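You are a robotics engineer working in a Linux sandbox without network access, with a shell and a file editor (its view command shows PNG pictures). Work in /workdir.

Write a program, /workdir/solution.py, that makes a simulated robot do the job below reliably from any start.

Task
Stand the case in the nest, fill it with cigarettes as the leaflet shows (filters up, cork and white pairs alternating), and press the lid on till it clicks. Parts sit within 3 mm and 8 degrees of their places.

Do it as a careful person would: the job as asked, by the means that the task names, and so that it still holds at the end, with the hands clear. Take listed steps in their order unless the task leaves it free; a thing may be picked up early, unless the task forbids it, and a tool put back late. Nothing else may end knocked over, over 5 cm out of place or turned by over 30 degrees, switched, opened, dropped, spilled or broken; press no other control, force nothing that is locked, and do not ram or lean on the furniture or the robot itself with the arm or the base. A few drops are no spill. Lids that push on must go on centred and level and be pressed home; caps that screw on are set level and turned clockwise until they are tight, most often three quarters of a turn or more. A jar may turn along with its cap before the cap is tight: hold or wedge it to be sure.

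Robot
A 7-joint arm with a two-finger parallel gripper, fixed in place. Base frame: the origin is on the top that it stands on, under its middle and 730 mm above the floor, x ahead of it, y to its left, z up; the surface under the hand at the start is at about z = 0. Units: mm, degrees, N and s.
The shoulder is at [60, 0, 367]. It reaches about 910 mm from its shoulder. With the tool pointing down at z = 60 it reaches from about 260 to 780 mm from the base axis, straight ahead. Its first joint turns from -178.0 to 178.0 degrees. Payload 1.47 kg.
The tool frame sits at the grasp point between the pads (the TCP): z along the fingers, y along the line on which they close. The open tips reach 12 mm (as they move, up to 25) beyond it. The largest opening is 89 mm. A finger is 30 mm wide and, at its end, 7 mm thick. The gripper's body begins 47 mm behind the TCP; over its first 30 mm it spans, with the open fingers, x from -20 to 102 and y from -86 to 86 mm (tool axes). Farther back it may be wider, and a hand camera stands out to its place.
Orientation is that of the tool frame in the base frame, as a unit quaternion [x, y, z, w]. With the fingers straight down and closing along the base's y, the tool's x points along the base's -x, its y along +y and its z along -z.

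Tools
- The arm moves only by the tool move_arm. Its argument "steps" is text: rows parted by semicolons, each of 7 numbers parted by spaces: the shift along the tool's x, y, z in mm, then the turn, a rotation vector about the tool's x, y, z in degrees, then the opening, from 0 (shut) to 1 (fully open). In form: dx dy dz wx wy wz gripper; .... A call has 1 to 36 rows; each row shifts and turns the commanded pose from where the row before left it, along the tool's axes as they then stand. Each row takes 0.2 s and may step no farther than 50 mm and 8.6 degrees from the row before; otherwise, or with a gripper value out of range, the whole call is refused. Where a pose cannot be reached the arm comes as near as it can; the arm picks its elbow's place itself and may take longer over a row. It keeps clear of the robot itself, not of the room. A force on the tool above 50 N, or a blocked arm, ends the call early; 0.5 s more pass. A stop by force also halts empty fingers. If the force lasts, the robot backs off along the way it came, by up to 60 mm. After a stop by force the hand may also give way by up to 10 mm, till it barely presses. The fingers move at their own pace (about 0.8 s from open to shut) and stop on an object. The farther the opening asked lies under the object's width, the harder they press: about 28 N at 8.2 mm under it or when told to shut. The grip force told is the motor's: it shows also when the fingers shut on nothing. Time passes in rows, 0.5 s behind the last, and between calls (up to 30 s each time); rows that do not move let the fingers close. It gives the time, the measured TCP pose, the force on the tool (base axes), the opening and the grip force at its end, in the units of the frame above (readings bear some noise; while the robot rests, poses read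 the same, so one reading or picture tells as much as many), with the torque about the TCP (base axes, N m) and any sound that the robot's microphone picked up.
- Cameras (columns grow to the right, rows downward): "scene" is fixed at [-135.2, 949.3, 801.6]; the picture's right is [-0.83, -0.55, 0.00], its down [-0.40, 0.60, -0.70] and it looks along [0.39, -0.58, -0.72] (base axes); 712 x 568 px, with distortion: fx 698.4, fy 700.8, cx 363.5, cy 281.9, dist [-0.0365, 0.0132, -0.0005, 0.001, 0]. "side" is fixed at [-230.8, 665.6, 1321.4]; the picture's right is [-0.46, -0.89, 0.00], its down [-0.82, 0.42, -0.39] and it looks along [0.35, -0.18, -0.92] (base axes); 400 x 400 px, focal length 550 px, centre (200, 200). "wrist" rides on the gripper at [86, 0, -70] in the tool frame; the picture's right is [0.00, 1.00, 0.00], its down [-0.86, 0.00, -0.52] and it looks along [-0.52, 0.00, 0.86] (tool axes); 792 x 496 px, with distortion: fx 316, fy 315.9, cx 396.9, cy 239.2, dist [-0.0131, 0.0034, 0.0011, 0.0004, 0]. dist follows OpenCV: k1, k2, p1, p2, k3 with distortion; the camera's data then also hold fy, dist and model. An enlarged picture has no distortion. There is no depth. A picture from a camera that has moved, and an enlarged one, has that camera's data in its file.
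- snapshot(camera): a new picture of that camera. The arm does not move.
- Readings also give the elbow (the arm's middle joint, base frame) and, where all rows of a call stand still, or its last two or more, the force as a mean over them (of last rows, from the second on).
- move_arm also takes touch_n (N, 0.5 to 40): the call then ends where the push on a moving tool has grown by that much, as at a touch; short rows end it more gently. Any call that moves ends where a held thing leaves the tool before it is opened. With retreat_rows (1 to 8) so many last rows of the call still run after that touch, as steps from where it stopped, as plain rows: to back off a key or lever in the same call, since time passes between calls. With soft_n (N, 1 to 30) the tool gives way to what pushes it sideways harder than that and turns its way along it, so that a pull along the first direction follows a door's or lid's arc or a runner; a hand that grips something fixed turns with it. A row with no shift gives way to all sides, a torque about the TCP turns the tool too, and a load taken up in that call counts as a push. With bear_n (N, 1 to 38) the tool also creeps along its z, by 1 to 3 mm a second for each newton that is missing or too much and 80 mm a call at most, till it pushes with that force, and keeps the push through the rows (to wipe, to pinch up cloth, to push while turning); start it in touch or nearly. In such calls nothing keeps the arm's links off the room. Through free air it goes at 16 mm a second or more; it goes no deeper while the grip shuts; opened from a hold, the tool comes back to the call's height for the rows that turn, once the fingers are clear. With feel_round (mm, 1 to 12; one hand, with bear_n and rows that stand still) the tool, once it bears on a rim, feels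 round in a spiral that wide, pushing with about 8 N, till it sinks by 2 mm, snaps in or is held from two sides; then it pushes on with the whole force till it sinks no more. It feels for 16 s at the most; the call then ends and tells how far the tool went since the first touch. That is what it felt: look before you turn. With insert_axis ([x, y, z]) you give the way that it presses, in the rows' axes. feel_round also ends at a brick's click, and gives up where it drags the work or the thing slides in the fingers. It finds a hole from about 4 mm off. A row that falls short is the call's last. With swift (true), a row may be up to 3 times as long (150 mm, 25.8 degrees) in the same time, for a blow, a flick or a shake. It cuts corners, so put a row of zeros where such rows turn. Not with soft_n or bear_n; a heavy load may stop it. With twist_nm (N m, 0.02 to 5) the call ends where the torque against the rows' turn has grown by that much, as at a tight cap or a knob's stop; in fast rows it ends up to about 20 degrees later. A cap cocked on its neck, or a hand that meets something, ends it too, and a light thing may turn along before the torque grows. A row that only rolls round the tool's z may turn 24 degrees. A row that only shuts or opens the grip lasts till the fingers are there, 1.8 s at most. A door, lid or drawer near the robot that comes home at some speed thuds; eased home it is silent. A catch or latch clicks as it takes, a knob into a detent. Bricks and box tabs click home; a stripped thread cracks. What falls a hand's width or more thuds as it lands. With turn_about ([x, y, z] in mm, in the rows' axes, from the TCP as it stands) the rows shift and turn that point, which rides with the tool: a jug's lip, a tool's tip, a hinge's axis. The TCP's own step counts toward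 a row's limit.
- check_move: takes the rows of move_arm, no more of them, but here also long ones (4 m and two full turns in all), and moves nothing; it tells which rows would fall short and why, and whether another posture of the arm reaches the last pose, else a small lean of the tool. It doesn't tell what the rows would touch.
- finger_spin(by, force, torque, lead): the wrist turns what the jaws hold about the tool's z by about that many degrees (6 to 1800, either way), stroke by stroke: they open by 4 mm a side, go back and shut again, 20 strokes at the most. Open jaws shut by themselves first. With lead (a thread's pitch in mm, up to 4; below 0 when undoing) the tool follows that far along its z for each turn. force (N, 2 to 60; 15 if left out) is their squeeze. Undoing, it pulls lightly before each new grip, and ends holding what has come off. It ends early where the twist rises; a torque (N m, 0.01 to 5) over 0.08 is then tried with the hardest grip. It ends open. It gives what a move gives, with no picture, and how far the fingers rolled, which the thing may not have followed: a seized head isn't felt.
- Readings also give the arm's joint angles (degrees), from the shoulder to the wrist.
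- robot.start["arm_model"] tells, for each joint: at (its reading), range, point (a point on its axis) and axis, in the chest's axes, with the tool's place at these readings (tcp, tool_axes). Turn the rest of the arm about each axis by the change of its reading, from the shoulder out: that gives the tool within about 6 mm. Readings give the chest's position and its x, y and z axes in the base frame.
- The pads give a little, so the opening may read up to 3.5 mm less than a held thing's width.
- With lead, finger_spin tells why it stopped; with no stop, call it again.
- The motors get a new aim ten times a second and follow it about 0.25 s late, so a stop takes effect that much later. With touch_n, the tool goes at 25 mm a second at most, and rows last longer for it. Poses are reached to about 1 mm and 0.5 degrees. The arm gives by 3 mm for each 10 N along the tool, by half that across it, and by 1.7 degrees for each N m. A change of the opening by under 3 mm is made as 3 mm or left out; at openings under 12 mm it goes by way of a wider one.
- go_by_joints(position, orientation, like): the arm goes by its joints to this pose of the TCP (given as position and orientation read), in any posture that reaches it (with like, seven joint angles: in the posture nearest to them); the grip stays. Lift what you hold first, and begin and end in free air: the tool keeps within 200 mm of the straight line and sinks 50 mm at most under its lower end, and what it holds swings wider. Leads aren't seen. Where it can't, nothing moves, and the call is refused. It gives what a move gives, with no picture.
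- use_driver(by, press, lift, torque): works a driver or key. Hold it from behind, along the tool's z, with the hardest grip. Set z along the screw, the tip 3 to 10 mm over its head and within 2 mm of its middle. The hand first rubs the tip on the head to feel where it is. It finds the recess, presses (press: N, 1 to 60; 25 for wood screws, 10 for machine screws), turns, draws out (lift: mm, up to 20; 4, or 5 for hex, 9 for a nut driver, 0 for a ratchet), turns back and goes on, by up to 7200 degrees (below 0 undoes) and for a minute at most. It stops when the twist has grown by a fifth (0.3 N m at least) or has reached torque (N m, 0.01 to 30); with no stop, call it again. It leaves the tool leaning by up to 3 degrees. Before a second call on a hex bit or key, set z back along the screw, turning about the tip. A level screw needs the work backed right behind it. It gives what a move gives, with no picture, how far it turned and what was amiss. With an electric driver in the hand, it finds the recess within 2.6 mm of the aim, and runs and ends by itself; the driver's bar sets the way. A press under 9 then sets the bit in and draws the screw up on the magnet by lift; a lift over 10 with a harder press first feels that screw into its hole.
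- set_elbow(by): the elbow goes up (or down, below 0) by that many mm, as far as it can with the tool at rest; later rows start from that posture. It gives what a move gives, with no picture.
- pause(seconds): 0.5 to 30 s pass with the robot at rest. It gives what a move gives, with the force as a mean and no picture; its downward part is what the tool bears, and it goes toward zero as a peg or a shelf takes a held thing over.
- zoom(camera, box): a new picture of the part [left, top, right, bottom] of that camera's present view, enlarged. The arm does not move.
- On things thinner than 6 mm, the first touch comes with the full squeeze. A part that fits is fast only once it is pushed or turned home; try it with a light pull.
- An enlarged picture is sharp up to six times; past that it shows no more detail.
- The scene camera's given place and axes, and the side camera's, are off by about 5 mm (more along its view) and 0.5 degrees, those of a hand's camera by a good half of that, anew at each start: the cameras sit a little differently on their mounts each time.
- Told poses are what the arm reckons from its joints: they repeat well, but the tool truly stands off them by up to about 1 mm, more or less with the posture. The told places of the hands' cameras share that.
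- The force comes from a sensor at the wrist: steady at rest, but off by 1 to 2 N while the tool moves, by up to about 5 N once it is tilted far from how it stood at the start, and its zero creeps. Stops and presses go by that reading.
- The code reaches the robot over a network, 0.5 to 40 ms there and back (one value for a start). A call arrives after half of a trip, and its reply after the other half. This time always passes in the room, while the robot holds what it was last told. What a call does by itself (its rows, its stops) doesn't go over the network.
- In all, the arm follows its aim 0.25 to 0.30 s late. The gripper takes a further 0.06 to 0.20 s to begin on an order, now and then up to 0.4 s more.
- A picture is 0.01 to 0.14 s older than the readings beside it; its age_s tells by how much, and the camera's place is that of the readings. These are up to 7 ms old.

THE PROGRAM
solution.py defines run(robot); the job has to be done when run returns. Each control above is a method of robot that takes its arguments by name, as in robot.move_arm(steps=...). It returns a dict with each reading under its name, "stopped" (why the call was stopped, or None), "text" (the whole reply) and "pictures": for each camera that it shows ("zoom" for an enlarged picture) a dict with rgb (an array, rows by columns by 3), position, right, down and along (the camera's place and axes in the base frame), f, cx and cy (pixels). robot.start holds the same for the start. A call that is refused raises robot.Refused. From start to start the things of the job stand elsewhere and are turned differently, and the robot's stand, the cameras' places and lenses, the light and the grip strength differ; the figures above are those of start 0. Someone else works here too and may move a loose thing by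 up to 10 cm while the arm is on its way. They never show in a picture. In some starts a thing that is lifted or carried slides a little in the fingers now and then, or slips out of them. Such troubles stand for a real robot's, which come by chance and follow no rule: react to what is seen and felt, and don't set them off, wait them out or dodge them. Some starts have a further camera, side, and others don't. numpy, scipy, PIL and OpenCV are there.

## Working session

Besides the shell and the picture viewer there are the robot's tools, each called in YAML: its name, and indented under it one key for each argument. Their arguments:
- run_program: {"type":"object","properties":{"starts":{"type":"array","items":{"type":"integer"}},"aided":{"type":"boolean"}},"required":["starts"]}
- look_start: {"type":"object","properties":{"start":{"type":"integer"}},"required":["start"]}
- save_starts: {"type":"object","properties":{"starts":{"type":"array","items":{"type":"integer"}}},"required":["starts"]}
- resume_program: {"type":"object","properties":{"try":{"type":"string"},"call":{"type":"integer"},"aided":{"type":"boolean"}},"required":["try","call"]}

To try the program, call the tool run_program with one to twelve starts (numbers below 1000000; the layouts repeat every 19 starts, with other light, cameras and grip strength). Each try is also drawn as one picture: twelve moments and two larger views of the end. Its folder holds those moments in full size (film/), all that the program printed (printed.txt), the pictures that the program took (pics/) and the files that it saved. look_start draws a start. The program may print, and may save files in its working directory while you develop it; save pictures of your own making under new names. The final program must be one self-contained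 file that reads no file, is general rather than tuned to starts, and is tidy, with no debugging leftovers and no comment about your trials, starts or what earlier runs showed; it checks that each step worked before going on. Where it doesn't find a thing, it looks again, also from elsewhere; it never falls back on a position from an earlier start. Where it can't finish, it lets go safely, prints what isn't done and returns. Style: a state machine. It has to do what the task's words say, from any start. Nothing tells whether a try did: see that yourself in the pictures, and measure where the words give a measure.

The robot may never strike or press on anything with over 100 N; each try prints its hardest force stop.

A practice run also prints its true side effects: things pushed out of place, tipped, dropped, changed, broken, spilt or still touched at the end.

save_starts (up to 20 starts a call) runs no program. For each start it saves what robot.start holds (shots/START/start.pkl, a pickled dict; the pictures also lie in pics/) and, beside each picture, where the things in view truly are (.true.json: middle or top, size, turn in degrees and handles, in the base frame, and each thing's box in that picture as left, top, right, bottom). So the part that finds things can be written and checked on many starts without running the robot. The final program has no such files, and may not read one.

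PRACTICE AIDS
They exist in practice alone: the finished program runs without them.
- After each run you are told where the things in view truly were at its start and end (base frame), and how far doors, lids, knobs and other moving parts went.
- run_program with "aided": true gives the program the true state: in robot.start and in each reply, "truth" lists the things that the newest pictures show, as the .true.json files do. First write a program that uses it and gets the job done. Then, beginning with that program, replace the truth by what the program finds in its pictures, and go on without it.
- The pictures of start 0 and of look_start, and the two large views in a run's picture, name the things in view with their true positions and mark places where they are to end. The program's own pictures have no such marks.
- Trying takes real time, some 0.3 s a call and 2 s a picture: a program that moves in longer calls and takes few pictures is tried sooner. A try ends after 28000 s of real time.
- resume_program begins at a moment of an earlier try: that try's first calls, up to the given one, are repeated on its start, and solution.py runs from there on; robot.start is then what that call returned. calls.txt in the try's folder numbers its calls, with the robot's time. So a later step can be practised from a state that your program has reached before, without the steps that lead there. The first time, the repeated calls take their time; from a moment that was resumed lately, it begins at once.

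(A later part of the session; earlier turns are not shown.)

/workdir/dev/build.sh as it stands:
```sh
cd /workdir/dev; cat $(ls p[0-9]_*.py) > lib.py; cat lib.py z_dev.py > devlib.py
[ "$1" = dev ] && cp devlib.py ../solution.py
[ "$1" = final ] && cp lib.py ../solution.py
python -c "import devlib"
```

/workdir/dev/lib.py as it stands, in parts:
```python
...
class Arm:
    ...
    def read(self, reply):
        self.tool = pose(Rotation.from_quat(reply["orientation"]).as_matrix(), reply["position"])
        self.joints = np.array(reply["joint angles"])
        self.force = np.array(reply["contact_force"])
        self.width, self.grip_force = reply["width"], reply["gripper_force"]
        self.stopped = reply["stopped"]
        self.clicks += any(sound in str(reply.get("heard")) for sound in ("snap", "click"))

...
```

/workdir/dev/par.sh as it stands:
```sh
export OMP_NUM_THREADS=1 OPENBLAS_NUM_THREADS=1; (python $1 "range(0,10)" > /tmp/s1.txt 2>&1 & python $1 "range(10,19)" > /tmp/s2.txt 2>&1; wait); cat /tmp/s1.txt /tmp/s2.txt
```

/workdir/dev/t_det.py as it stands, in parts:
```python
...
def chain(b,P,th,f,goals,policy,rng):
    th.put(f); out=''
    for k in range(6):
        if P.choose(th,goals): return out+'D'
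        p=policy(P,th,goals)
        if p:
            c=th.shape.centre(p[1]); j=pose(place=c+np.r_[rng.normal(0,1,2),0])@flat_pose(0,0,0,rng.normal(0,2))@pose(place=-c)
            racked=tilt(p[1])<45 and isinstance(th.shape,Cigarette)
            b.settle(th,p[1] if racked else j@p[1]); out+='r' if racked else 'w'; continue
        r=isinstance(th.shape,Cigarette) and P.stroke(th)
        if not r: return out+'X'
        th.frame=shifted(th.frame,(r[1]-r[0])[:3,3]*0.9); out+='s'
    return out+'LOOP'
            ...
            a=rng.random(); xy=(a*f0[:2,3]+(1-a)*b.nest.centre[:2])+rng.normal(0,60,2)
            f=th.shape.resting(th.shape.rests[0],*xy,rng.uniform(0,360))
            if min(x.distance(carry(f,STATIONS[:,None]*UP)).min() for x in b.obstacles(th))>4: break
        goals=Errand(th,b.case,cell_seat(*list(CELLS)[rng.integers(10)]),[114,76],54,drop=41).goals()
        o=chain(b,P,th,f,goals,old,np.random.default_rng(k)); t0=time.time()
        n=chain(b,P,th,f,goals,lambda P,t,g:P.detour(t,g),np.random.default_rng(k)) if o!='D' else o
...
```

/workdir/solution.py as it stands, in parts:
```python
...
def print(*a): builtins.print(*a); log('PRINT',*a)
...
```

```bash
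cd /workdir/dev && sed -i 's/\*xy,rng.uniform(0,360))/*xy,rng.uniform(0,360),0.5)/; s/o=chain(b,P,th,f,goals,old,np.random.default_rng(k)); t0/t0/; s/ if o!=.D. else o$//; s/res.append(f.{o}>{n}.+/res.append(n+(f"@{np.hypot(*(xy-(60,0))):.0f}" if n[-1]!="D" else "")+/; s/range(6):\n        th/X/' t_det.py && sed -i 's/    for k in range(6):\n        th=b.cig/XX/' t_det.py && python - <<'E'
s=open('t_det.py').read().replace("    for k in range(6):\n        th=b.cig","    for k in range(12):\n        th=b.cig")
open('t_det.py','w').write(s)
E
time sh par.sh t_det.py
```

```text
0 D D X@760 D D wD D wD D wD wD wD
1 D wD D ssX@158(15s) wD D wD wD wD wD D wD
2 wD D D D D D D wD wD wD D wD
3 wD wD D wD D D D wD wD wD D X@833
4 D D wD wD D D wD X@786 wD wD wD wD
5 wD D D wD wD wD D D wD wD wD ssssssLOOP@574(19s)
6 D wD D wD D wD D D wD wD D wD
7 wD X@304 wD D X@175 wD wwD wD wD wD D wD
8 wD wD D wD wD D D wD wD wD D wD
9 D wD D wD D D wD wD D wD D D
10 wD wD D D D wD wD D wD D wD wD
11 D swD(8s) D wD wD wD wD wD wD wD D wD
12 D wD D wD X@429(13s) wD D wD wD D D wD
13 wwD ssssssLOOP@740(13s) D wD wD wD wwD wD sX@837 wD D wD
14 D D D wD D D ssssssLOOP@684(16s) X@181 D D D D
15 wD D D wD wD wD wD wD D wD D wD
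16 wD D wD D D wD wD D wD wD wD D
17 wD wD wD wD wD X@733 D wD D wD wD X@252
18 D D wD D wD wD wD D wD wD D wD
real	3m28.499s
user	6m49.676s
sys	0m0.180s
```

```bash
cd /workdir/dev && sh build.sh dev && grep -n "^DROPS\|^SHIFTS" ../solution.py; awk 'length>120' p[0-9]*.py; python -c "print([70000+514*k for k in range(10)],[(70000+514*k)%19 for k in range(10)])"
```

```text
2421:DROPS={}   # name -> (chance per carry, most)
2515:SHIFTS=False   # falsify beliefs, as if someone had moved a thing
[70000, 70514, 71028, 71542, 72056, 72570, 73084, 73598, 74112, 74626] [4, 5, 6, 7, 8, 9, 10, 11, 12, 13]
```

run_program:
  starts: [70000,70514,71028,71542,72056,72570,73084,73598,74112,74626]

```text
start 70000: the program ran to its end; ended at 483 s after 317 calls; force stops 0; side effects: none; picture: runs/043_start70000/film.png
truly, at the start (base frame, mm): packing nest middle [216.0, 423.0, 18.0], turned 44.0 degrees; cigarette case middle [190.0, 193.0, 47.0], turned -56.0 degrees; cork-tipped cigarette middle [225.0, 730.0, 61.0], turned 90.0 degrees; cork-tipped cigarette middle [225.0, 675.0, 61.0], turned 90.0 degrees; cork-tipped cigarette middle [225.0, 620.0, 61.0], turned 90.0 degrees; cork-tipped cigarette middle [305.0, 730.0, 61.0], turned 90.0 degrees; cork-tipped cigarette middle [305.0, 675.0, 61.0], turned 90.0 degrees; cork-tipped cigarette middle [305.0, 620.0, 61.0], turned 90.0 degrees; white-tipped cigarette middle [305.0, 275.0, 61.0], turned 90.0 degrees; white-tipped cigarette middle [305.0, 225.0, 61.0], turned 90.0 degrees; white-tipped cigarette middle [305.0, 175.0, 61.0], turned 90.0 degrees; white-tipped cigarette middle [305.0, 125.0, 61.0], turned 90.0 degrees; case lid middle [342.0, 76.0, 24.0], turned -163.0 degrees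; white tip stand middle [265.0, 200.0, 23.0], turned -90.0 degrees; filter flannel middle [375.0, -53.0, 20.0], its own corners [[363.0, -58.0, 1.0], [298.0, -140.0, 10.0], [328.0, -141.0, 41.0], [498.0, 9.0, 1.0]], 26% lying open; case leaflet middle [545.0, 387.0, 133.0], turned -87.0 degrees
truly, at the end (base frame, mm): packing nest middle [216.0, 423.0, 18.0], turned 44.0 degrees; cigarette case middle [217.0, 424.0, 50.0], turned 44.0 degrees; cork-tipped cigarette middle [239.0, 437.0, 68.0], turned 90.0 degrees; cork-tipped cigarette middle [222.0, 418.0, 68.0], turned 89.0 degrees; cork-tipped cigarette middle [203.0, 401.0, 68.0], turned 90.0 degrees; cork-tipped cigarette middle [230.0, 445.0, 68.0], turned 90.0 degrees; cork-tipped cigarette middle [212.0, 428.0, 68.0], turned 89.0 degrees; cork-tipped cigarette middle [195.0, 410.0, 68.0], turned 89.0 degrees; white-tipped cigarette middle [221.0, 436.0, 68.0], turned 120.0 degrees; white-tipped cigarette middle [230.0, 427.0, 68.0], turned 120.0 degrees; white-tipped cigarette middle [203.0, 419.0, 68.0], turned 136.0 degrees; white-tipped cigarette middle [212.0, 410.0, 68.0], turned 136.0 degrees; case lid middle [217.0, 424.0, 98.0], turned 44.0 degrees; white tip stand middle [265.0, 200.0, 23.0], turned -90.0 degrees; case leaflet middle [545.0, 387.0, 133.0], turned -87.0 degrees; cork tip stand middle [264.0, 674.0, 23.0], turned -90.0 degrees
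Done: the case is filled and shut.
calls 318 cpu 76 mem 249

start 70514: the program ran to its end; ended at 519 s after 326 calls; force stops 0; side effects: none; picture: runs/043_start70514/film.png
truly, at the start (base frame, mm): packing nest middle [504.0, 165.0, 18.0], turned -13.0 degrees; cigarette case middle [365.0, -145.0, 18.0], turned 17.0 degrees; cork-tipped cigarette middle [672.0, 413.0, 61.0], turned 42.0 degrees; cork-tipped cigarette middle [631.0, 377.0, 61.0], turned 42.0 degrees; cork-tipped cigarette middle [590.0, 340.0, 61.0], turned 42.0 degrees; cork-tipped cigarette middle [725.0, 353.0, 61.0], turned 42.0 degrees; cork-tipped cigarette middle [684.0, 317.0, 61.0], turned 42.0 degrees; cork-tipped cigarette middle [643.0, 281.0, 61.0], turned 42.0 degrees; white-tipped cigarette middle [424.0, 41.0, 61.0], turned 38.0 degrees; white-tipped cigarette middle [384.0, 11.0, 61.0], turned 38.0 degrees; white-tipped cigarette middle [345.0, -20.0, 61.0], turned 38.0 degrees; white-tipped cigarette middle [305.0, -50.0, 61.0], turned 38.0 degrees; case lid middle [344.0, 54.0, 29.0], turned -107.0 degrees; white tip stand middle [340.0, 27.0, 23.0], turned -142.0 degrees; case leaflet middle [701.0, -5.0, 133.0], turned -136.0 degrees
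truly, at the end (base frame, mm): packing nest middle [504.0, 165.0, 18.0], turned -13.0 degrees; cigarette case middle [505.0, 165.0, 50.0], turned -13.0 degrees; cork-tipped cigarette middle [527.0, 152.0, 68.0], turned 18.0 degrees; cork-tipped cigarette middle [503.0, 158.0, 68.0], turned 31.0 degrees; cork-tipped cigarette middle [479.0, 163.0, 68.0], turned 32.0 degrees; white-tipped cigarette middle [518.0, 168.0, 68.0], turned 46.0 degrees; white-tipped cigarette middle [515.0, 156.0, 68.0], turned 47.0 degrees; white-tipped cigarette middle [494.0, 174.0, 68.0], turned 62.0 degrees; white-tipped cigarette middle [490.0, 161.0, 68.0], turned 62.0 degrees; case lid middle [505.0, 165.0, 99.0], turned -13.0 degrees; case leaflet middle [701.0, -5.0, 133.0], turned -136.0 degrees; white tip stand middle [340.0, 27.0, 23.0], turned -142.0 degrees; cork tip stand middle [657.0, 348.0, 23.0], turned -139.0 degrees
Done: the case is filled and shut.
calls 327 cpu 78 mem 250

start 71028: the program ran to its end; ended at 552 s after 357 calls; force stops 0; side effects: none; picture: runs/043_start71028/film.png
truly, at the start (base frame, mm): packing nest middle [555.0, 98.0, 18.0], turned -125.0 degrees; cigarette case middle [506.0, -9.0, 23.0], turned 121.0 degrees; cork-tipped cigarette middle [683.0, 354.0, 61.0], turned 40.0 degrees; cork-tipped cigarette middle [641.0, 318.0, 61.0], turned 40.0 degrees; cork-tipped cigarette middle [599.0, 283.0, 61.0], turned 40.0 degrees; cork-tipped cigarette middle [734.0, 293.0, 61.0], turned 40.0 degrees; cork-tipped cigarette middle [692.0, 257.0, 61.0], turned 40.0 degrees; cork-tipped cigarette middle [650.0, 222.0, 61.0], turned 40.0 degrees; white-tipped cigarette middle [420.0, -43.0, 61.0], turned 37.0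 degrees; white-tipped cigarette middle [380.0, -73.0, 61.0], turned 37.0 degrees; white-tipped cigarette middle [340.0, -103.0, 61.0], turned 37.0 degrees; white-tipped cigarette middle [300.0, -133.0, 61.0], turned 37.0 degrees; case lid middle [369.0, -162.0, 24.0], turned 76.0 degrees; case leaflet middle [709.0, -51.0, 133.0], turned -133.0 degrees; white tip stand middle [336.0, -56.0, 23.0], turned -143.0 degrees; filter flannel middle [228.0, -302.0, 20.0], its own corners [[216.0, -297.0, 1.0], [112.0, -309.0, 10.0], [132.0, -331.0, 41.0], [358.0, -346.0, 1.0]], 26% lying open
truly, at the end (base frame, mm): packing nest middle [555.0, 98.0, 18.0], turned -125.0 degrees; cigarette case middle [555.0, 98.0, 50.0], turned 54.0 degrees; cork-tipped cigarette middle [565.0, 121.0, 68.0], turned 130.0 degrees; cork-tipped cigarette middle [549.0, 101.0, 68.0], turned 25.0 degrees; cork-tipped cigarette middle [535.0, 81.0, 68.0], turned 25.0 degrees; cork-tipped cigarette middle [574.0, 115.0, 68.0], turned 68.0 degrees; cork-tipped cigarette middle [560.0, 93.0, 68.0], turned 25.0 degrees; cork-tipped cigarette middle [545.0, 73.0, 68.0], turned 24.0 degrees; white-tipped cigarette middle [567.0, 105.0, 68.0], turned 54.0 degrees; white-tipped cigarette middle [557.0, 111.0, 68.0], turned 39.0 degrees; white-tipped cigarette middle [553.0, 84.0, 68.0], turned 70.0 degrees; white-tipped cigarette middle [543.0, 91.0, 68.0], turned 85.0 degrees; case lid middle [555.0, 98.0, 98.0], turned 54.0 degrees; case leaflet middle [709.0, -51.0, 133.0], turned -133.0 degrees; cork tip stand middle [667.0, 287.0, 23.0], turned -140.0 degrees; white tip stand middle [336.0, -56.0, 23.0], turned -143.0 degrees
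deliver: the thing slipped out of the fingers
deliver: the thing slipped out of the fingers
Done: the case is filled and shut.
calls 358 cpu 84 mem 251

start 71542: the program ran to its end; ended at 482 s after 326 calls; force stops 0; side effects: none; picture: runs/043_start71542/film.png
truly, at the start (base frame, mm): packing nest middle [269.0, 354.0, 18.0], turned -39.0 degrees; cigarette case middle [217.0, 72.0, 47.0], turned -155.0 degrees; cork-tipped cigarette middle [231.0, 621.0, 61.0], turned 86.0 degrees; cork-tipped cigarette middle [228.0, 566.0, 61.0], turned 86.0 degrees; cork-tipped cigarette middle [224.0, 511.0, 61.0], turned 86.0 degrees; cork-tipped cigarette middle [311.0, 615.0, 61.0], turned 86.0 degrees; cork-tipped cigarette middle [307.0, 560.0, 61.0], turned 86.0 degrees; cork-tipped cigarette middle [304.0, 505.0, 61.0], turned 86.0 degrees; white-tipped cigarette middle [328.0, 166.0, 61.0], turned 82.0 degrees; white-tipped cigarette middle [320.0, 117.0, 61.0], turned 82.0 degrees; white-tipped cigarette middle [313.0, 67.0, 61.0], turned 82.0 degrees; white-tipped cigarette middle [306.0, 18.0, 61.0], turned 82.0 degrees; case lid middle [376.0, 36.0, 24.0], turned -47.0 degrees; case leaflet middle [549.0, 255.0, 133.0], turned -92.0 degrees; cork tip stand middle [267.0, 563.0, 23.0], turned -94.0 degrees; white tip stand middle [277.0, 98.0, 23.0], turned -98.0 degrees
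truly, at the end (base frame, mm): packing nest middle [188.0, 348.0, 18.0], turned -39.0 degrees; cigarette case middle [188.0, 348.0, 50.0], turned -39.0 degrees; cork-tipped cigarette middle [204.0, 328.0, 68.0], turned 81.0 degrees; cork-tipped cigarette middle [183.0, 343.0, 68.0], turned 81.0 degrees; cork-tipped cigarette middle [164.0, 359.0, 68.0], turned 96.0 degrees; cork-tipped cigarette middle [211.0, 337.0, 68.0], turned 82.0 degrees; cork-tipped cigarette middle [191.0, 353.0, 68.0], turned 81.0 degrees; cork-tipped cigarette middle [172.0, 369.0, 68.0], turned 81.0 degrees; white-tipped cigarette middle [201.0, 345.0, 68.0], turned 114.0 degrees; white-tipped cigarette middle [194.0, 336.0, 68.0], turned 126.0 degrees; white-tipped cigarette middle [183.0, 361.0, 68.0], turned 126.0 degrees; white-tipped cigarette middle [174.0, 351.0, 68.0], turned 141.0 degrees; case lid middle [188.0, 348.0, 98.0], turned -39.0 degrees; cork tip stand middle [267.0, 563.0, 23.0], turned -94.0 degrees; white tip stand middle [277.0, 98.0, 23.0], turned -98.0 degrees; case leaflet middle [549.0, 255.0, 133.0], turned -92.0 degrees
deliver: the nest is not where it was seen
Done: the case is filled and shut.
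calls 327 cpu 78 mem 250

start 72056: the program ran to its end; ended at 577 s after 365 calls; force stops 0; side effects: none; picture: runs/043_start72056/film.png
truly, at the start (base frame, mm): packing nest middle [483.0, 139.0, 18.0], turned -62.0 degrees; cigarette case middle [485.0, -108.0, 18.0], turned 72.0 degrees; cork-tipped cigarette middle [673.0, 349.0, 61.0], turned 44.0 degrees; cork-tipped cigarette middle [633.0, 310.0, 61.0], turned 44.0 degrees; cork-tipped cigarette middle [593.0, 272.0, 61.0], turned 44.0 degrees; cork-tipped cigarette middle [728.0, 291.0, 61.0], turned 44.0 degrees; cork-tipped cigarette middle [689.0, 253.0, 61.0], turned 44.0 degrees; cork-tipped cigarette middle [649.0, 215.0, 61.0], turned 44.0 degrees; white-tipped cigarette middle [406.0, -37.0, 61.0], turned 48.0 degrees; white-tipped cigarette middle [372.0, -74.0, 61.0], turned 48.0 degrees; white-tipped cigarette middle [339.0, -111.0, 61.0], turned 48.0 degrees; white-tipped cigarette middle [305.0, -148.0, 61.0], turned 48.0 degrees; case lid middle [392.0, 30.0, 27.0], turned -102.0 degrees; cork tip stand middle [661.0, 282.0, 23.0], turned -136.0 degrees; white tip stand middle [326.0, -66.0, 23.0], turned -132.0 degrees
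truly, at the end (base frame, mm): packing nest middle [483.0, 139.0, 18.0], turned -62.0 degrees; cigarette case middle [483.0, 138.0, 50.0], turned 118.0 degrees; cork-tipped cigarette middle [466.0, 157.0, 68.0], turned 42.0 degrees; cork-tipped cigarette middle [478.0, 135.0, 68.0], turned 27.0 degrees; cork-tipped cigarette middle [489.0, 113.0, 68.0], turned 28.0 degrees; cork-tipped cigarette middle [477.0, 163.0, 68.0], turned 44.0 degrees; cork-tipped cigarette middle [489.0, 141.0, 68.0], turned 28.0 degrees; cork-tipped cigarette middle [500.0, 119.0, 68.0], turned 43.0 degrees; white-tipped cigarette middle [483.0, 152.0, 68.0], turned 73.0 degrees; white-tipped cigarette middle [472.0, 147.0, 68.0], turned 88.0 degrees; white-tipped cigarette middle [494.0, 129.0, 68.0], turned 87.0 degrees; case lid middle [483.0, 138.0, 98.0], turned 118.0 degrees; case leaflet middle [734.0, -43.0, 133.0], turned -135.0 degrees; white tip stand middle [326.0, -66.0, 23.0], turned -132.0 degrees; cork tip stand middle [661.0, 281.0, 23.0], turned -136.0 degrees
deliver: there is no free way
Done: the case is filled and shut.
calls 366 cpu 91 mem 268

start 72570: the program ran to its end; ended at 467 s after 309 calls; force stops 0; side effects: none; picture: runs/043_start72570/film.png
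truly, at the start (base frame, mm): packing nest middle [517.0, 99.0, 18.0], turned 31.0 degrees; cigarette case middle [241.0, -16.0, 43.0], turned 106.0 degrees; cork-tipped cigarette middle [675.0, 357.0, 61.0], turned 45.0 degrees; cork-tipped cigarette middle [636.0, 318.0, 61.0], turned 45.0 degrees; cork-tipped cigarette middle [597.0, 279.0, 61.0], turned 45.0 degrees; cork-tipped cigarette middle [732.0, 301.0, 61.0], turned 45.0 degrees; cork-tipped cigarette middle [693.0, 262.0, 61.0], turned 45.0 degrees; cork-tipped cigarette middle [654.0, 223.0, 61.0], turned 45.0 degrees; white-tipped cigarette middle [422.0, -28.0, 61.0], turned 47.0 degrees; white-tipped cigarette middle [388.0, -65.0, 61.0], turned 47.0 degrees; white-tipped cigarette middle [354.0, -101.0, 61.0], turned 47.0 degrees; white-tipped cigarette middle [321.0, -138.0, 61.0], turned 47.0 degrees; case lid middle [365.0, 46.0, 29.0], turned 50.0 degrees; cork tip stand middle [665.0, 290.0, 23.0], turned -135.0 degrees
truly, at the end (base frame, mm): packing nest middle [517.0, 99.0, 18.0], turned 31.0 degrees; cigarette case middle [517.0, 98.0, 50.0], turned 31.0 degrees; cork-tipped cigarette middle [492.0, 91.0, 68.0], turned 31.0 degrees; cork-tipped cigarette middle [513.0, 103.0, 68.0], turned 32.0 degrees; cork-tipped cigarette middle [535.0, 117.0, 68.0], turned 32.0 degrees; cork-tipped cigarette middle [500.0, 80.0, 68.0], turned 32.0 degrees; cork-tipped cigarette middle [521.0, 93.0, 68.0], turned 31.0 degrees; cork-tipped cigarette middle [543.0, 106.0, 68.0], turned 47.0 degrees; white-tipped cigarette middle [510.0, 87.0, 68.0], turned 45.0 degrees; white-tipped cigarette middle [503.0, 97.0, 68.0], turned 62.0 degrees; white-tipped cigarette middle [531.0, 99.0, 68.0],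 turned 93.0 degrees; white-tipped cigarette middle [525.0, 110.0, 68.0], turned 72.0 degrees; case lid middle [517.0, 98.0, 98.0], turned 31.0 degrees; case leaflet middle [710.0, -40.0, 133.0], turned -138.0 degrees; white tip stand middle [342.0, -56.0, 23.0], turned -133.0 degrees; cork tip stand middle [665.0, 290.0, 23.0], turned -135.0 degrees
Done: the case is filled and shut.
calls 310 cpu 77 mem 250

start 73084: the program ran to its end; ended at 457 s after 305 calls; force stops 0; side effects: none; picture: runs/043_start73084/film.png
truly, at the start (base frame, mm): packing nest middle [521.0, 146.0, 18.0], turned 45.0 degrees; cigarette case middle [432.0, -18.0, 36.0], turned 47.0 degrees; cork-tipped cigarette middle [658.0, 394.0, 61.0], turned 38.0 degrees; cork-tipped cigarette middle [614.0, 360.0, 61.0], turned 38.0 degrees; cork-tipped cigarette middle [571.0, 327.0, 61.0], turned 38.0 degrees; cork-tipped cigarette middle [707.0, 331.0, 61.0], turned 38.0 degrees; cork-tipped cigarette middle [663.0, 297.0, 61.0], turned 38.0 degrees; cork-tipped cigarette middle [620.0, 263.0, 61.0], turned 38.0 degrees; white-tipped cigarette middle [406.0, 45.0, 61.0], turned 41.0 degrees; white-tipped cigarette middle [369.0, 12.0, 61.0], turned 41.0 degrees; white-tipped cigarette middle [331.0, -21.0, 61.0], turned 41.0 degrees; white-tipped cigarette middle [294.0, -54.0, 61.0], turned 41.0 degrees; case lid middle [314.0, 141.0, 26.0], turned 130.0 degrees; white tip stand middle [324.0, 25.0, 23.0], turned -139.0 degrees
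truly, at the end (base frame, mm): packing nest middle [521.0, 146.0, 18.0], turned 45.0 degrees; cigarette case middle [521.0, 147.0, 50.0], turned 45.0 degrees; cork-tipped cigarette middle [534.0, 169.0, 68.0], turned 14.0 degrees; cork-tipped cigarette middle [516.0, 151.0, 68.0], turned 14.0 degrees; cork-tipped cigarette middle [499.0, 133.0, 68.0], turned 15.0 degrees; cork-tipped cigarette middle [543.0, 161.0, 68.0], turned 31.0 degrees; cork-tipped cigarette middle [525.0, 141.0, 68.0], turned 30.0 degrees; cork-tipped cigarette middle [508.0, 124.0, 68.0], turned 30.0 degrees; white-tipped cigarette middle [534.0, 151.0, 68.0], turned 44.0 degrees; white-tipped cigarette middle [525.0, 160.0, 68.0], turned 61.0 degrees; white-tipped cigarette middle [516.0, 134.0, 68.0], turned 61.0 degrees; white-tipped cigarette middle [508.0, 142.0, 68.0], turned 76.0 degrees; case lid middle [521.0, 147.0, 98.0], turned 46.0 degrees; case leaflet middle [671.0, -9.0, 133.0], turned -135.0 degrees; cork tip stand middle [639.0, 328.0, 23.0], turned -142.0 degrees; white tip stand middle [324.0, 25.0, 23.0], turned -139.0 degrees
Done: the case is filled and shut.
calls 306 cpu 75 mem 262

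start 73598: the program ran to its end; ended at 474 s after 309 calls; force stops 0; side effects: none; picture: runs/043_start73598/film.png
truly, at the start (base frame, mm): packing nest middle [508.0, 178.0, 18.0], turned -48.0 degrees; cigarette case middle [326.0, 78.0, 47.0], turned -148.0 degrees; cork-tipped cigarette middle [665.0, 420.0, 61.0], turned 47.0 degrees; cork-tipped cigarette middle [628.0, 379.0, 61.0], turned 47.0 degrees; cork-tipped cigarette middle [591.0, 339.0, 61.0], turned 47.0 degrees; cork-tipped cigarette middle [724.0, 365.0, 61.0], turned 47.0 degrees; cork-tipped cigarette middle [687.0, 325.0, 61.0], turned 47.0 degrees; cork-tipped cigarette middle [650.0, 285.0, 61.0], turned 47.0 degrees; white-tipped cigarette middle [404.0, 46.0, 61.0], turned 48.0 degrees; white-tipped cigarette middle [371.0, 9.0, 61.0], turned 48.0 degrees; white-tipped cigarette middle [337.0, -28.0, 61.0], turned 48.0 degrees; white-tipped cigarette middle [304.0, -65.0, 61.0], turned 48.0 degrees; case lid middle [398.0, -70.0, 24.0], turned 13.0 degrees
truly, at the end (base frame, mm): packing nest middle [508.0, 178.0, 18.0], turned -48.0 degrees; cigarette case middle [508.0, 178.0, 50.0], turned 131.0 degrees; cork-tipped cigarette middle [521.0, 155.0, 68.0], turned 42.0 degrees; cork-tipped cigarette middle [504.0, 174.0, 68.0], turned 41.0 degrees; cork-tipped cigarette middle [487.0, 192.0, 68.0], turned 42.0 degrees; cork-tipped cigarette middle [529.0, 164.0, 68.0], turned 41.0 degrees; cork-tipped cigarette middle [513.0, 183.0, 68.0], turned 42.0 degrees; cork-tipped cigarette middle [497.0, 201.0, 68.0], turned 41.0 degrees; white-tipped cigarette middle [521.0, 173.0, 68.0], turned 71.0 degrees; white-tipped cigarette middle [512.0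, 164.0, 68.0], turned 71.0 degrees; white-tipped cigarette middle [505.0, 192.0, 68.0], turned 87.0 degrees; white-tipped cigarette middle [495.0, 183.0, 68.0], turned 87.0 degrees; case lid middle [509.0, 178.0, 99.0], turned -49.0 degrees; case leaflet middle [731.0, 37.0, 133.0], turned -136.0 degrees; white tip stand middle [324.0, 17.0, 23.0], turned -132.0 degrees; cork tip stand middle [658.0, 352.0, 23.0], turned -133.0 degrees
Done: the case is filled and shut.
calls 310 cpu 75 mem 268

start 74112: the program ran to its end; ended at 460 s after 306 calls; force stops 0; side effects: none; picture: runs/043_start74112/film.png
truly, at the start (base frame, mm): packing nest middle [468.0, -265.0, 18.0], turned 59.0 degrees; cigarette case middle [168.0, -358.0, 18.0], turned -35.0 degrees; cork-tipped cigarette middle [780.0, -175.0, 61.0], turned 0.0 degrees; cork-tipped cigarette middle [725.0, -175.0, 61.0], turned 0.0 degrees; cork-tipped cigarette middle [670.0, -175.0, 61.0], turned 0.0 degrees; cork-tipped cigarette middle [780.0, -255.0, 61.0], turned 0.0 degrees; cork-tipped cigarette middle [725.0, -255.0, 61.0], turned 0.0 degrees; cork-tipped cigarette middle [670.0, -255.0, 61.0], turned 0.0 degrees; white-tipped cigarette middle [320.0, -255.0, 61.0], turned -2.0 degrees; white-tipped cigarette middle [270.0, -253.0, 61.0], turned -2.0 degrees; white-tipped cigarette middle [220.0, -252.0, 61.0], turned -2.0 degrees; white-tipped cigarette middle [170.0, -250.0, 61.0], turned -2.0 degrees; case lid middle [310.0, -316.0, 24.0], turned 165.0 degrees; case leaflet middle [512.0, -499.0, 133.0], turned 177.0 degrees; white tip stand middle [246.0, -213.0, 23.0], turned 178.0 degrees; cork tip stand middle [725.0, -215.0, 23.0], turned 180.0 degrees
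truly, at the end (base frame, mm): packing nest middle [468.0, -265.0, 18.0], turned 59.0 degrees; cigarette case middle [468.0, -265.0, 50.0], turned -121.0 degrees; cork-tipped cigarette middle [449.0, -284.0, 68.0], turned -16.0 degrees; cork-tipped cigarette middle [463.0, -263.0, 68.0], turned -16.0 degrees; cork-tipped cigarette middle [475.0, -240.0, 68.0], turned -17.0 degrees; cork-tipped cigarette middle [460.0, -290.0, 68.0], turned -16.0 degrees; cork-tipped cigarette middle [473.0, -268.0, 68.0], turned -16.0 degrees; cork-tipped cigarette middle [486.0, -246.0, 68.0], turned -1.0 degrees; white-tipped cigarette middle [466.0, -279.0, 68.0], turned 14.0 degrees; white-tipped cigarette middle [456.0, -273.0, 68.0], turned 13.0 degrees; white-tipped cigarette middle [480.0, -258.0, 68.0], turned 29.0 degrees; white-tipped cigarette middle [468.0, -251.0, 68.0], turned 30.0 degrees; case lid middle [468.0, -265.0, 98.0], turned 59.0 degrees; case leaflet middle [512.0, -499.0, 133.0], turned 177.0 degrees; white tip stand middle [246.0, -213.0, 23.0], turned 178.0 degrees; cork tip stand middle [724.0, -215.0, 23.0], turned -180.0 degrees
Done: the case is filled and shut.
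calls 307 cpu 75 mem 257

start 74626: the program ran to its end; ended at 462 s after 302 calls; force stops 0; side effects: none; picture: runs/043_start74626/film.png
truly, at the start (base frame, mm): packing nest middle [227.0, 472.0, 18.0], turned 25.0 degrees; cigarette case middle [378.0, 184.0, 43.0], turned -12.0 degrees; cork-tipped cigarette middle [225.0, 730.0, 61.0], turned 90.0 degrees; cork-tipped cigarette middle [225.0, 675.0, 61.0], turned 90.0 degrees; cork-tipped cigarette middle [225.0, 620.0, 61.0], turned 90.0 degrees; cork-tipped cigarette middle [305.0, 730.0, 61.0], turned 90.0 degrees; cork-tipped cigarette middle [305.0, 675.0, 61.0], turned 90.0 degrees; cork-tipped cigarette middle [305.0, 620.0, 61.0], turned 90.0 degrees; white-tipped cigarette middle [301.0, 263.0, 61.0], turned 98.0 degrees; white-tipped cigarette middle [308.0, 214.0, 61.0], turned 98.0 degrees; white-tipped cigarette middle [316.0, 164.0, 61.0], turned 98.0 degrees; white-tipped cigarette middle [323.0, 115.0, 61.0], turned 98.0 degrees; case lid middle [378.0, 281.0, 23.0], turned -156.0 degrees; white tip stand middle [272.0, 183.0, 23.0], turned -82.0 degrees
truly, at the end (base frame, mm): packing nest middle [227.0, 472.0, 18.0], turned 25.0 degrees; cigarette case middle [228.0, 473.0, 50.0], turned 25.0 degrees; cork-tipped cigarette middle [207.0, 457.0, 68.0], turned 86.0 degrees; cork-tipped cigarette middle [231.0, 467.0, 68.0], turned 85.0 degrees; cork-tipped cigarette middle [254.0, 478.0, 68.0], turned 86.0 degrees; cork-tipped cigarette middle [203.0, 467.0, 68.0], turned 86.0 degrees; cork-tipped cigarette middle [225.0, 479.0, 68.0], turned 85.0 degrees; cork-tipped cigarette middle [248.0, 490.0, 68.0], turned 86.0 degrees; white-tipped cigarette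 middle [214.0, 473.0, 68.0], turned 116.0 degrees; white-tipped cigarette middle [219.0, 461.0, 68.0], turned 145.0 degrees; white-tipped cigarette middle [236.0, 483.0, 68.0], turned 113.0 degrees; white-tipped cigarette middle [241.0, 472.0, 68.0], turned 131.0 degrees; case lid middle [228.0, 473.0, 98.0], turned -155.0 degrees; cork tip stand middle [265.0, 675.0, 23.0], turned -90.0 degrees; case leaflet middle [533.0, 523.0, 133.0], turned -91.0 degrees; white tip stand middle [272.0, 183.0, 23.0], turned -82.0 degrees
Done: the case is filled and shut.
calls 303 cpu 74 mem 251
```

```bash
cd /workdir/runs; grep -B7 -A22 "no free way" 043_start72056/log.txt | cut -c1-150; grep "incell\|inspect" 043_start70514/log.txt | cut -c1-110
```

```text
[304] inspect 10 0.4s
[308] identify lid [391.8  28.   28.1] tilt 83.7 moved [ 0.2 -2.2  0.6] 6.1deg q0.98 m0.82 
[308] choose lid 2 NONE 1.2s
[308] choose lid 36 w72/88 skew 0 lean 20/68 head 171/-60 to [ 460. -260.    0.] 3.3s
[308] choose lid 2 w72/88 skew 0 lean 0/0 head -60/27 to [483.2 136.8  74.5] 0.2s
[310] confirm lid [391.3  28.6  28.2] tilt 84.0 moved [-0.5  0.6  0.1] 0.4deg q0.95 m1.02 
[313] grip True 8.9 71.6
[315] PRINT deliver: there is no free way
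[319]   held(1) lid [ 464.  -257.3   60.4] tilt 10.1 moved [ 4.6  2.6 -3.4] 10.1deg q0.82 m0.82 
[321]   held(1) lid [ 459.2 -259.9   63.1] tilt 0.1 moved [-0.   0.  -0.5] 0.0deg q0.95 m0.84 
[323] lowered lid [ 460.2 -259.9   -1.6] [-0.2  0.6  0.4]
[327] untwist [ -69.5   26.3    9.3  129.8   72.1   57.1 -151.1]
[331] identify lid [ 453.9 -264.6   24.9] tilt 0.3 moved [-6.3 -4.7  2.5] 0.3deg q0.88 m0.81 
[331] choose lid 2 w72/88 skew 0 lean 0/0 head 30/27 to [483.2 136.8  74.5] 0.3s
[333] confirm lid [ 454.2 -264.4   25.2] tilt 0.3 moved [0.4 0.2 0.3] 0.2deg q0.96 m1.00 
[336] grip True 8.6 71.6
[340]   target case [483.7 136.6  50.9] tilt 0.0 moved [ 0.4 -0.1  0.9] 0.1deg q0.81 m0.49 
[341]   scene case q0.95
[341]   held(2) lid [483.4 136.4 178.7] tilt 0.3 moved [ 0.6 -0.4  0.1] 0.3deg q0.94 m0.86 
[344]   target case [483.4 137.   50.7] tilt 0.0 moved [-0.3  0.3  0.7] 0.2deg q0.88 m0.58 
[345]   scene case q0.96
[345]   held(2) lid [483.9 137.1 153. ] tilt 0.2 moved [-0.1  0.   0.1] 0.1deg q0.97 m0.86 
[347]   REPLY move_arm stopped in row 17: touch [483.5, 136.9, 117.1] | None [-0.8, 0.5, 0.8] 72.3
[348] lowered lid [484.4 136.5  76.5] [-0.7  0.2  0.7]
[354] identify lid [483.8 136.6 100.8] tilt 0.1 moved [-0.5  0.1  0.3] 0.3deg q0.89 m0.99 
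[357]   REPLY move_arm stopped in row 9: touch [484.0, 137.1, 147.4] | None [-0.5, 0.3, 1.1] 0.0
[358]   REPLY move_arm  [486.3, 138.3, 146.1] | snap [-2.9, 0.9, 11.9] 0.0
[364] identify lid [484. 137. 100.] tilt 0.3 moved [ 0.2  0.4 -0.8] 0.4deg q0.87 m0.94 
[365] PRINT Done: the case is filled and shut.
[92] incell cork cigarette [477.2 164.2  68.9] tilt 0.2 moved [-0.4 -0.9  0.8] 0.2deg q0.89 m0.77 
[111] incell cork cigarette [479.9 177.2  68.4] tilt 0.3 moved [-0.6  0.4 -0. ] 0.3deg q0.97 m0.71 
[130] incell cork cigarette [501.9 158.4  68. ] tilt 0.2 moved [ 0.2 -0.6 -0.1] 0.2deg q0.87 m0.74 
[149] incell cork cigarette [505.  171.2  67.8] tilt 0.1 moved [ 0.3 -0.  -0.3] 0.1deg q0.98 m0.65 
[168] incell cork cigarette [525.8 152.7  67.9] tilt 0.2 moved [ 0.3 -0.4 -0.1] 0.2deg q0.94 m0.54 
[187] incell cork cigarette [529.5 165.8  67.4] tilt 0.4 moved [ 0.6  0.4 -0.7] 0.4deg q0.80 m0.80 
[206] incell white cigarette [489.  162.6  69.4] tilt 0.1 moved [-0.8  0.3  1.3] 0.1deg q0.95 m0.31 
[225] incell white cigarette [492.5 174.9  67.6] tilt 0.1 moved [ 0.4  0.8 -0.6] 0.1deg q0.93 m0.46 
[244] incell white cigarette [513.7 156.1  70. ] tilt 1.3 moved [0.2 0.  1.9] 1.3deg q0.92 m0.33 
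[263] incell white cigarette [516.1 168.6  68.6] tilt 0.0 moved [-0.4  0.1  0.6] 0.0deg q0.97 m0.48 
[267] inspect 10 0.4s
```

```bash
cd /workdir/dev && cat p1_geometry.py | grep -n "^def \|^class \|    def " ; sed -n 1,208p p2_arm.py; cat ed.py
```

```text
15:class Setback(Exception):
19:class Dropped(Setback):
28:def turn(vector):
32:def turn_vector(matrix):
36:def turn_onto(a, b):
43:def pose(axes=np.eye(3), place=(0, 0, 0)):
49:def flat_pose(x, y, z, yaw):
53:def levelled(frame, height):
58:def shifted(frame, by):
62:def inverse(frame):
66:def carry(frame, points):
70:def nudged(frame, step):
75:def raised(frame, by):
79:def backed(tool, by):
83:def gap(a, b):
88:def wrap(angle):
92:def bearing(vector):
96:def level(angle):
100:def tilt(frame):
104:def hand_axes(heading, pitch=0.0):
109:def between(start, goal, share):
114:def line(start, goal, step=40.0, step_angle=7.5):
121:class Box:
124:    def __init__(self, low, high, frame=np.eye(4)):
130:    def at(self, frame):
133:    def grown(self, by):
137:    def bounds(self):
142:    def corners(self):
145:    def distance(self, points):
150:    def hides(self, eye, points, slack=0.0):
159:    def faces(self, spacing):
168:    def skin(self, spacing):
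175:def cube(middle, half):
179:def block(x, y, z_low, z_high, at=(0, 0)):
# ---------------------------------------------------------------- the robot

FULL_OPENING = 88.9
CAMERA_MOUNT = pose(np.array([[0, 1, 0], [-0.8566, 0, -0.516], [-0.516, 0, 0.8566]]).T, (86.3, 0, -70.2))
ROBOT_STAND = [Box((-135, -152, 0), (158, 215, 101)), block(90, 90, 100, 400, at=(60, 0)),
               block(50, 50, 100, 1200, at=(-96, 160))]
HAND_BODY = [Box((-21, -52, -78), (21, 52, -47)), Box((-30, -52, -110), (30, 52, -78)),
             Box((-39, -56, -175), (39, 56, -110)), Box((-56, -18, -135), (-30, 18, -80)),
             Box((70, -20, -97), (104, 20, -56)), Box((30, -10, -130), (75, 10, -80))]
EASY_LOW = np.array([-170, -110, -170, 33, -115, -70, -168])
EASY_HIGH = np.array([170, 112, 170, 178, 115, 150, 168])


def finger_reach(opening):
    """How far the finger tips stand beyond the TCP; the fingers swing on links."""
    return np.sqrt(55.0 ** 2 - (opening / 2 - 9) ** 2) - 29.9


def finger_boxes(opening):
    pad, tip = opening / 2, finger_reach(opening)
    parts = [(15, 0, 7, 18, 0), (15, 0, 14, 40, 18), (16, 0, 27, 52, 38), (12, -12, 42, 85, 52)]
    return [Box((-x, side * (pad + inner), tip - back), (x, side * (pad + outer), tip - front))
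            for x, inner, outer, back, front in parts for side in (-1, 1)]


def hand_boxes(opening):
    return finger_boxes(opening) + HAND_BODY


def skin_balls(boxes, spacing, radius):
    """Rows of x, y, z and a radius: balls that cover the blocks' surfaces."""
    points = np.vstack([box.skin(spacing) for box in boxes])
    return np.c_[points, np.full(len(points), radius)]


def carry_balls(frame, balls):
    return np.c_[carry(frame, balls[:, :3]), balls[:, 3]]


@functools.cache
def hand_balls(opening):
    return np.vstack([skin_balls(finger_boxes(opening), 7, 0), skin_balls(HAND_BODY, 12, 5)])


class Kinematics:
    """The arm as robot.start describes it, for trying out motions before they are made."""

    def __init__(self, start):
        model = start["arm_model"]
        chest = np.array(start["chest position"])
        self.rest = np.array(model["at"])
        self.points, self.axes = np.array(model["point"]) + chest, np.array(model["axis"])
        self.tool = pose(Rotation.from_matrix(np.array(model["tool_axes"]).T).as_matrix(), model["tcp"] + chest)
        self.shoulder = self.points[0]

    def forward(self, joints):
        """The tool's pose, and a point on each joint's axis with that axis."""
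        axes, place = np.eye(3), np.zeros(3)
        points, directions = np.zeros((7, 3)), np.zeros((7, 3))
        for k, angle in enumerate(joints - self.rest):
            points[k], directions[k] = axes @ self.points[k] + place, axes @ self.axes[k]
            axes = axes @ turn(self.axes[k] * angle)
            place = points[k] - axes @ self.points[k]
        return pose(axes, place) @ self.tool, points, directions

    def solve(self, goal, joints, rounds=8):
        """Joint angles for the pose that are near the given ones; None where the arm is not at ease."""
        for _ in range(rounds):
            tool, points, axes = self.forward(joints)
            error = np.r_[(goal[:3, 3] - tool[:3, 3]) / 300, cv2.Rodrigues(goal[:3, :3] @ tool[:3, :3].T)[0][:, 0]]
            if np.linalg.norm(error) < 0.003:
                return joints if ((joints > EASY_LOW) & (joints < EASY_HIGH)).all() else None
            jacobian = np.vstack([np.cross(axes, tool[:3, 3] - points).T / 300, axes.T])
            step = jacobian.T @ np.linalg.solve(jacobian @ jacobian.T + 1e-4 * np.eye(6), error)
            joints = joints + np.degrees(step) * min(1, 0.35 / np.abs(step).max())
        return None

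    def plain_posture(self, goal):
        """Joint angles for the pose with the elbow up, or None."""
        azimuth = bearing(goal[:3, 3] - self.shoulder)
        roll = wrap(azimuth - bearing(np.cross(UP, goal[:3, 1])))
        return self.solve(goal, np.array([azimuth, 15, 0, 115, 0, 50, roll]), rounds=25)

    def links(self, joints):
        """Balls that cover the elbow, the forearm and the wrist."""
        tool, points, axes = self.forward(joints)
        forearm = points[4] - np.linspace(0, 340, 9)[:, None] * axes[4]
        wrist = carry(tool, [(0, 0, -190), (0, 0, -225), (0, 0, -260)])
        return np.c_[np.vstack([points[3], forearm, wrist]), np.r_[68, 64, 64, np.full(7, 56), 44, 50, 50]]

    def upper_arm(self, joints):
        """Blocks that hold the upper arm and the elbow, with room to spare."""
        return [cube(point, 105) for point in np.linspace(self.shoulder, self.links(joints)[0, :3], 3)]

    def swing(self, start, goal):
        """Poses that go round the shoulder from start to goal and keep the last joint off its stop."""
        def polar(frame):
            out = frame[:3, 3] - self.shoulder
            axes = turn([0, 0, -bearing(out)]) @ frame[:3, :3]
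            lean = turn_onto(-UP, axes[:, 2])
            return np.r_[bearing(out), np.hypot(*out[:2]), frame[2, 3], bearing(lean.T @ axes[:, 0]), turn_vector(lean)]

        def part_way(s):
            azimuth, radius, height, heading, *lean = a + (b - a) * s
            place = np.r_[self.shoulder[:2], height] + level(azimuth) * radius
            return pose(turn([0, 0, azimuth]) @ turn(lean) @ hand_axes(heading), place)

        a, b = polar(start), polar(goal)
        steps = np.array([gap(part_way(s), part_way(s + 0.125)) for s in np.arange(8) / 8]).max(0) * 8
        count = int(max(1, np.ceil(steps[0] / 40), np.ceil(steps[1] / 7.5)))
        return [part_way(s) for s in np.arange(1, count + 1) / count]


class Arm:
    """Moves the tool along lists of poses and keeps the newest readings."""

    def __init__(self, robot):
        self.robot = robot
        self.kinematics = Kinematics(robot.start)
        self.clicks = 0
        self.holding = False
        self.read(robot.start)
        self.aim, self.opening = self.tool, min(self.width, FULL_OPENING)

    @property
    def frame(self):
        """The pose on which a held thing rides."""
        return self.tool

    @property
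    def empty(self):
        """Whether the fingers have got to the opening that was asked without meeting anything."""
        return self.width < self.opening + 1.3 and self.grip_force < 1

    def read(self, reply):
        self.tool = pose(Rotation.from_quat(reply["orientation"]).as_matrix(), reply["position"])
        self.joints = np.array(reply["joint angles"])
        self.force = np.array(reply["contact_force"])
        self.width, self.grip_force = reply["width"], reply["gripper_force"]
        self.stopped = reply["stopped"]
        self.clicks += any(sound in str(reply.get("heard")) for sound in ("snap", "click"))

    def rows(self, poses):
        rows = []
        for before, after in zip([self.aim] + poses, poses):
            step = inverse(before) @ after
            numbers = [*step[:3, 3], *turn_vector(step[:3, :3]), min(1, self.opening / FULL_OPENING)]
            rows.append(" ".join(f"{number:.4f}" for number in numbers))
        return "; ".join(rows)

    def follow(self, poses, **options):
        """Go through the poses; False where the robot stopped early.

        The rows count from the commanded pose, which is not told. aim estimates it: a reading in free air
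        scatters round it, and after a stop it lies where the tool got."""
        while poses:
            poses = line(self.aim, poses[0], 48, 8.4) + poses[1:]
            part, poses = poses[:36], poses[36:]
            self.read(self.robot.move_arm(steps=self.rows(part), **options))
            distance, angle = gap(self.tool, part[-1])
            stopped = self.stopped or distance > 15 or angle > 4
            free = np.linalg.norm(self.force) < 5
            if stopped or (free and (distance > 2.5 or angle > 1)):
                self.aim = self.tool
            else:
                self.aim = between(part[-1], self.tool, 0.3 * free)
            if self.holding:
                self.check_hold(stopped)
            if stopped:
                return False
        return True

    def check_hold(self, wait):
        """Raise Dropped if the fingers have closed on nothing; wait gives them the time to do so."""
        if wait:
            self.rest()
        if self.empty:
            self.holding = False
            raise Dropped("the thing slipped out of the fingers")

    def move(self, goal, step=25.0, **options):
        """Take the tool straight to the goal; False where it was stopped."""
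        return self.follow(line(self.aim, goal, step), **options)

    def slide(self, by, step=25.0, **options):
        return self.move(shifted(self.aim, by), step, **options)

    def open_to(self, opening):
        self.holding, self.opening = False, opening
        self.follow([self.aim])

    def grip(self, width, squeeze, slack):
        """Shut the fingers on a thing of that width; False where they found nothing, or more than slack beyond it."""
        self.open_to(width - squeeze)
        self.holding = not self.empty and self.width < width + slack
        return self.holding

    def rest(self, seconds=0.5):
        self.read(self.robot.pause(seconds=seconds))

    def untwist(self, goal, like):
        """Go by the joints to a pose in free air, and end in the posture like."""
        with contextlib.suppress(self.robot.Refused):
            self.read(self.robot.go_by_joints(position=goal[:3, 3].tolist(), like=like.tolist(),
                                              orientation=Rotation.from_matrix(goal[:3, :3]).as_quat().tolist()))
            self.aim = self.tool


def sub(f,a,b):
    s=open(f).read(); assert a in s,(f,a); open(f,'w').write(s.replace(a,b))
def cut(f,a,b,new):
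    s=open(f).read(); i=s.index(a); j=s.index(b,i) if b else len(s); open(f,'w').write(s[:i]+new+s[j:])
```

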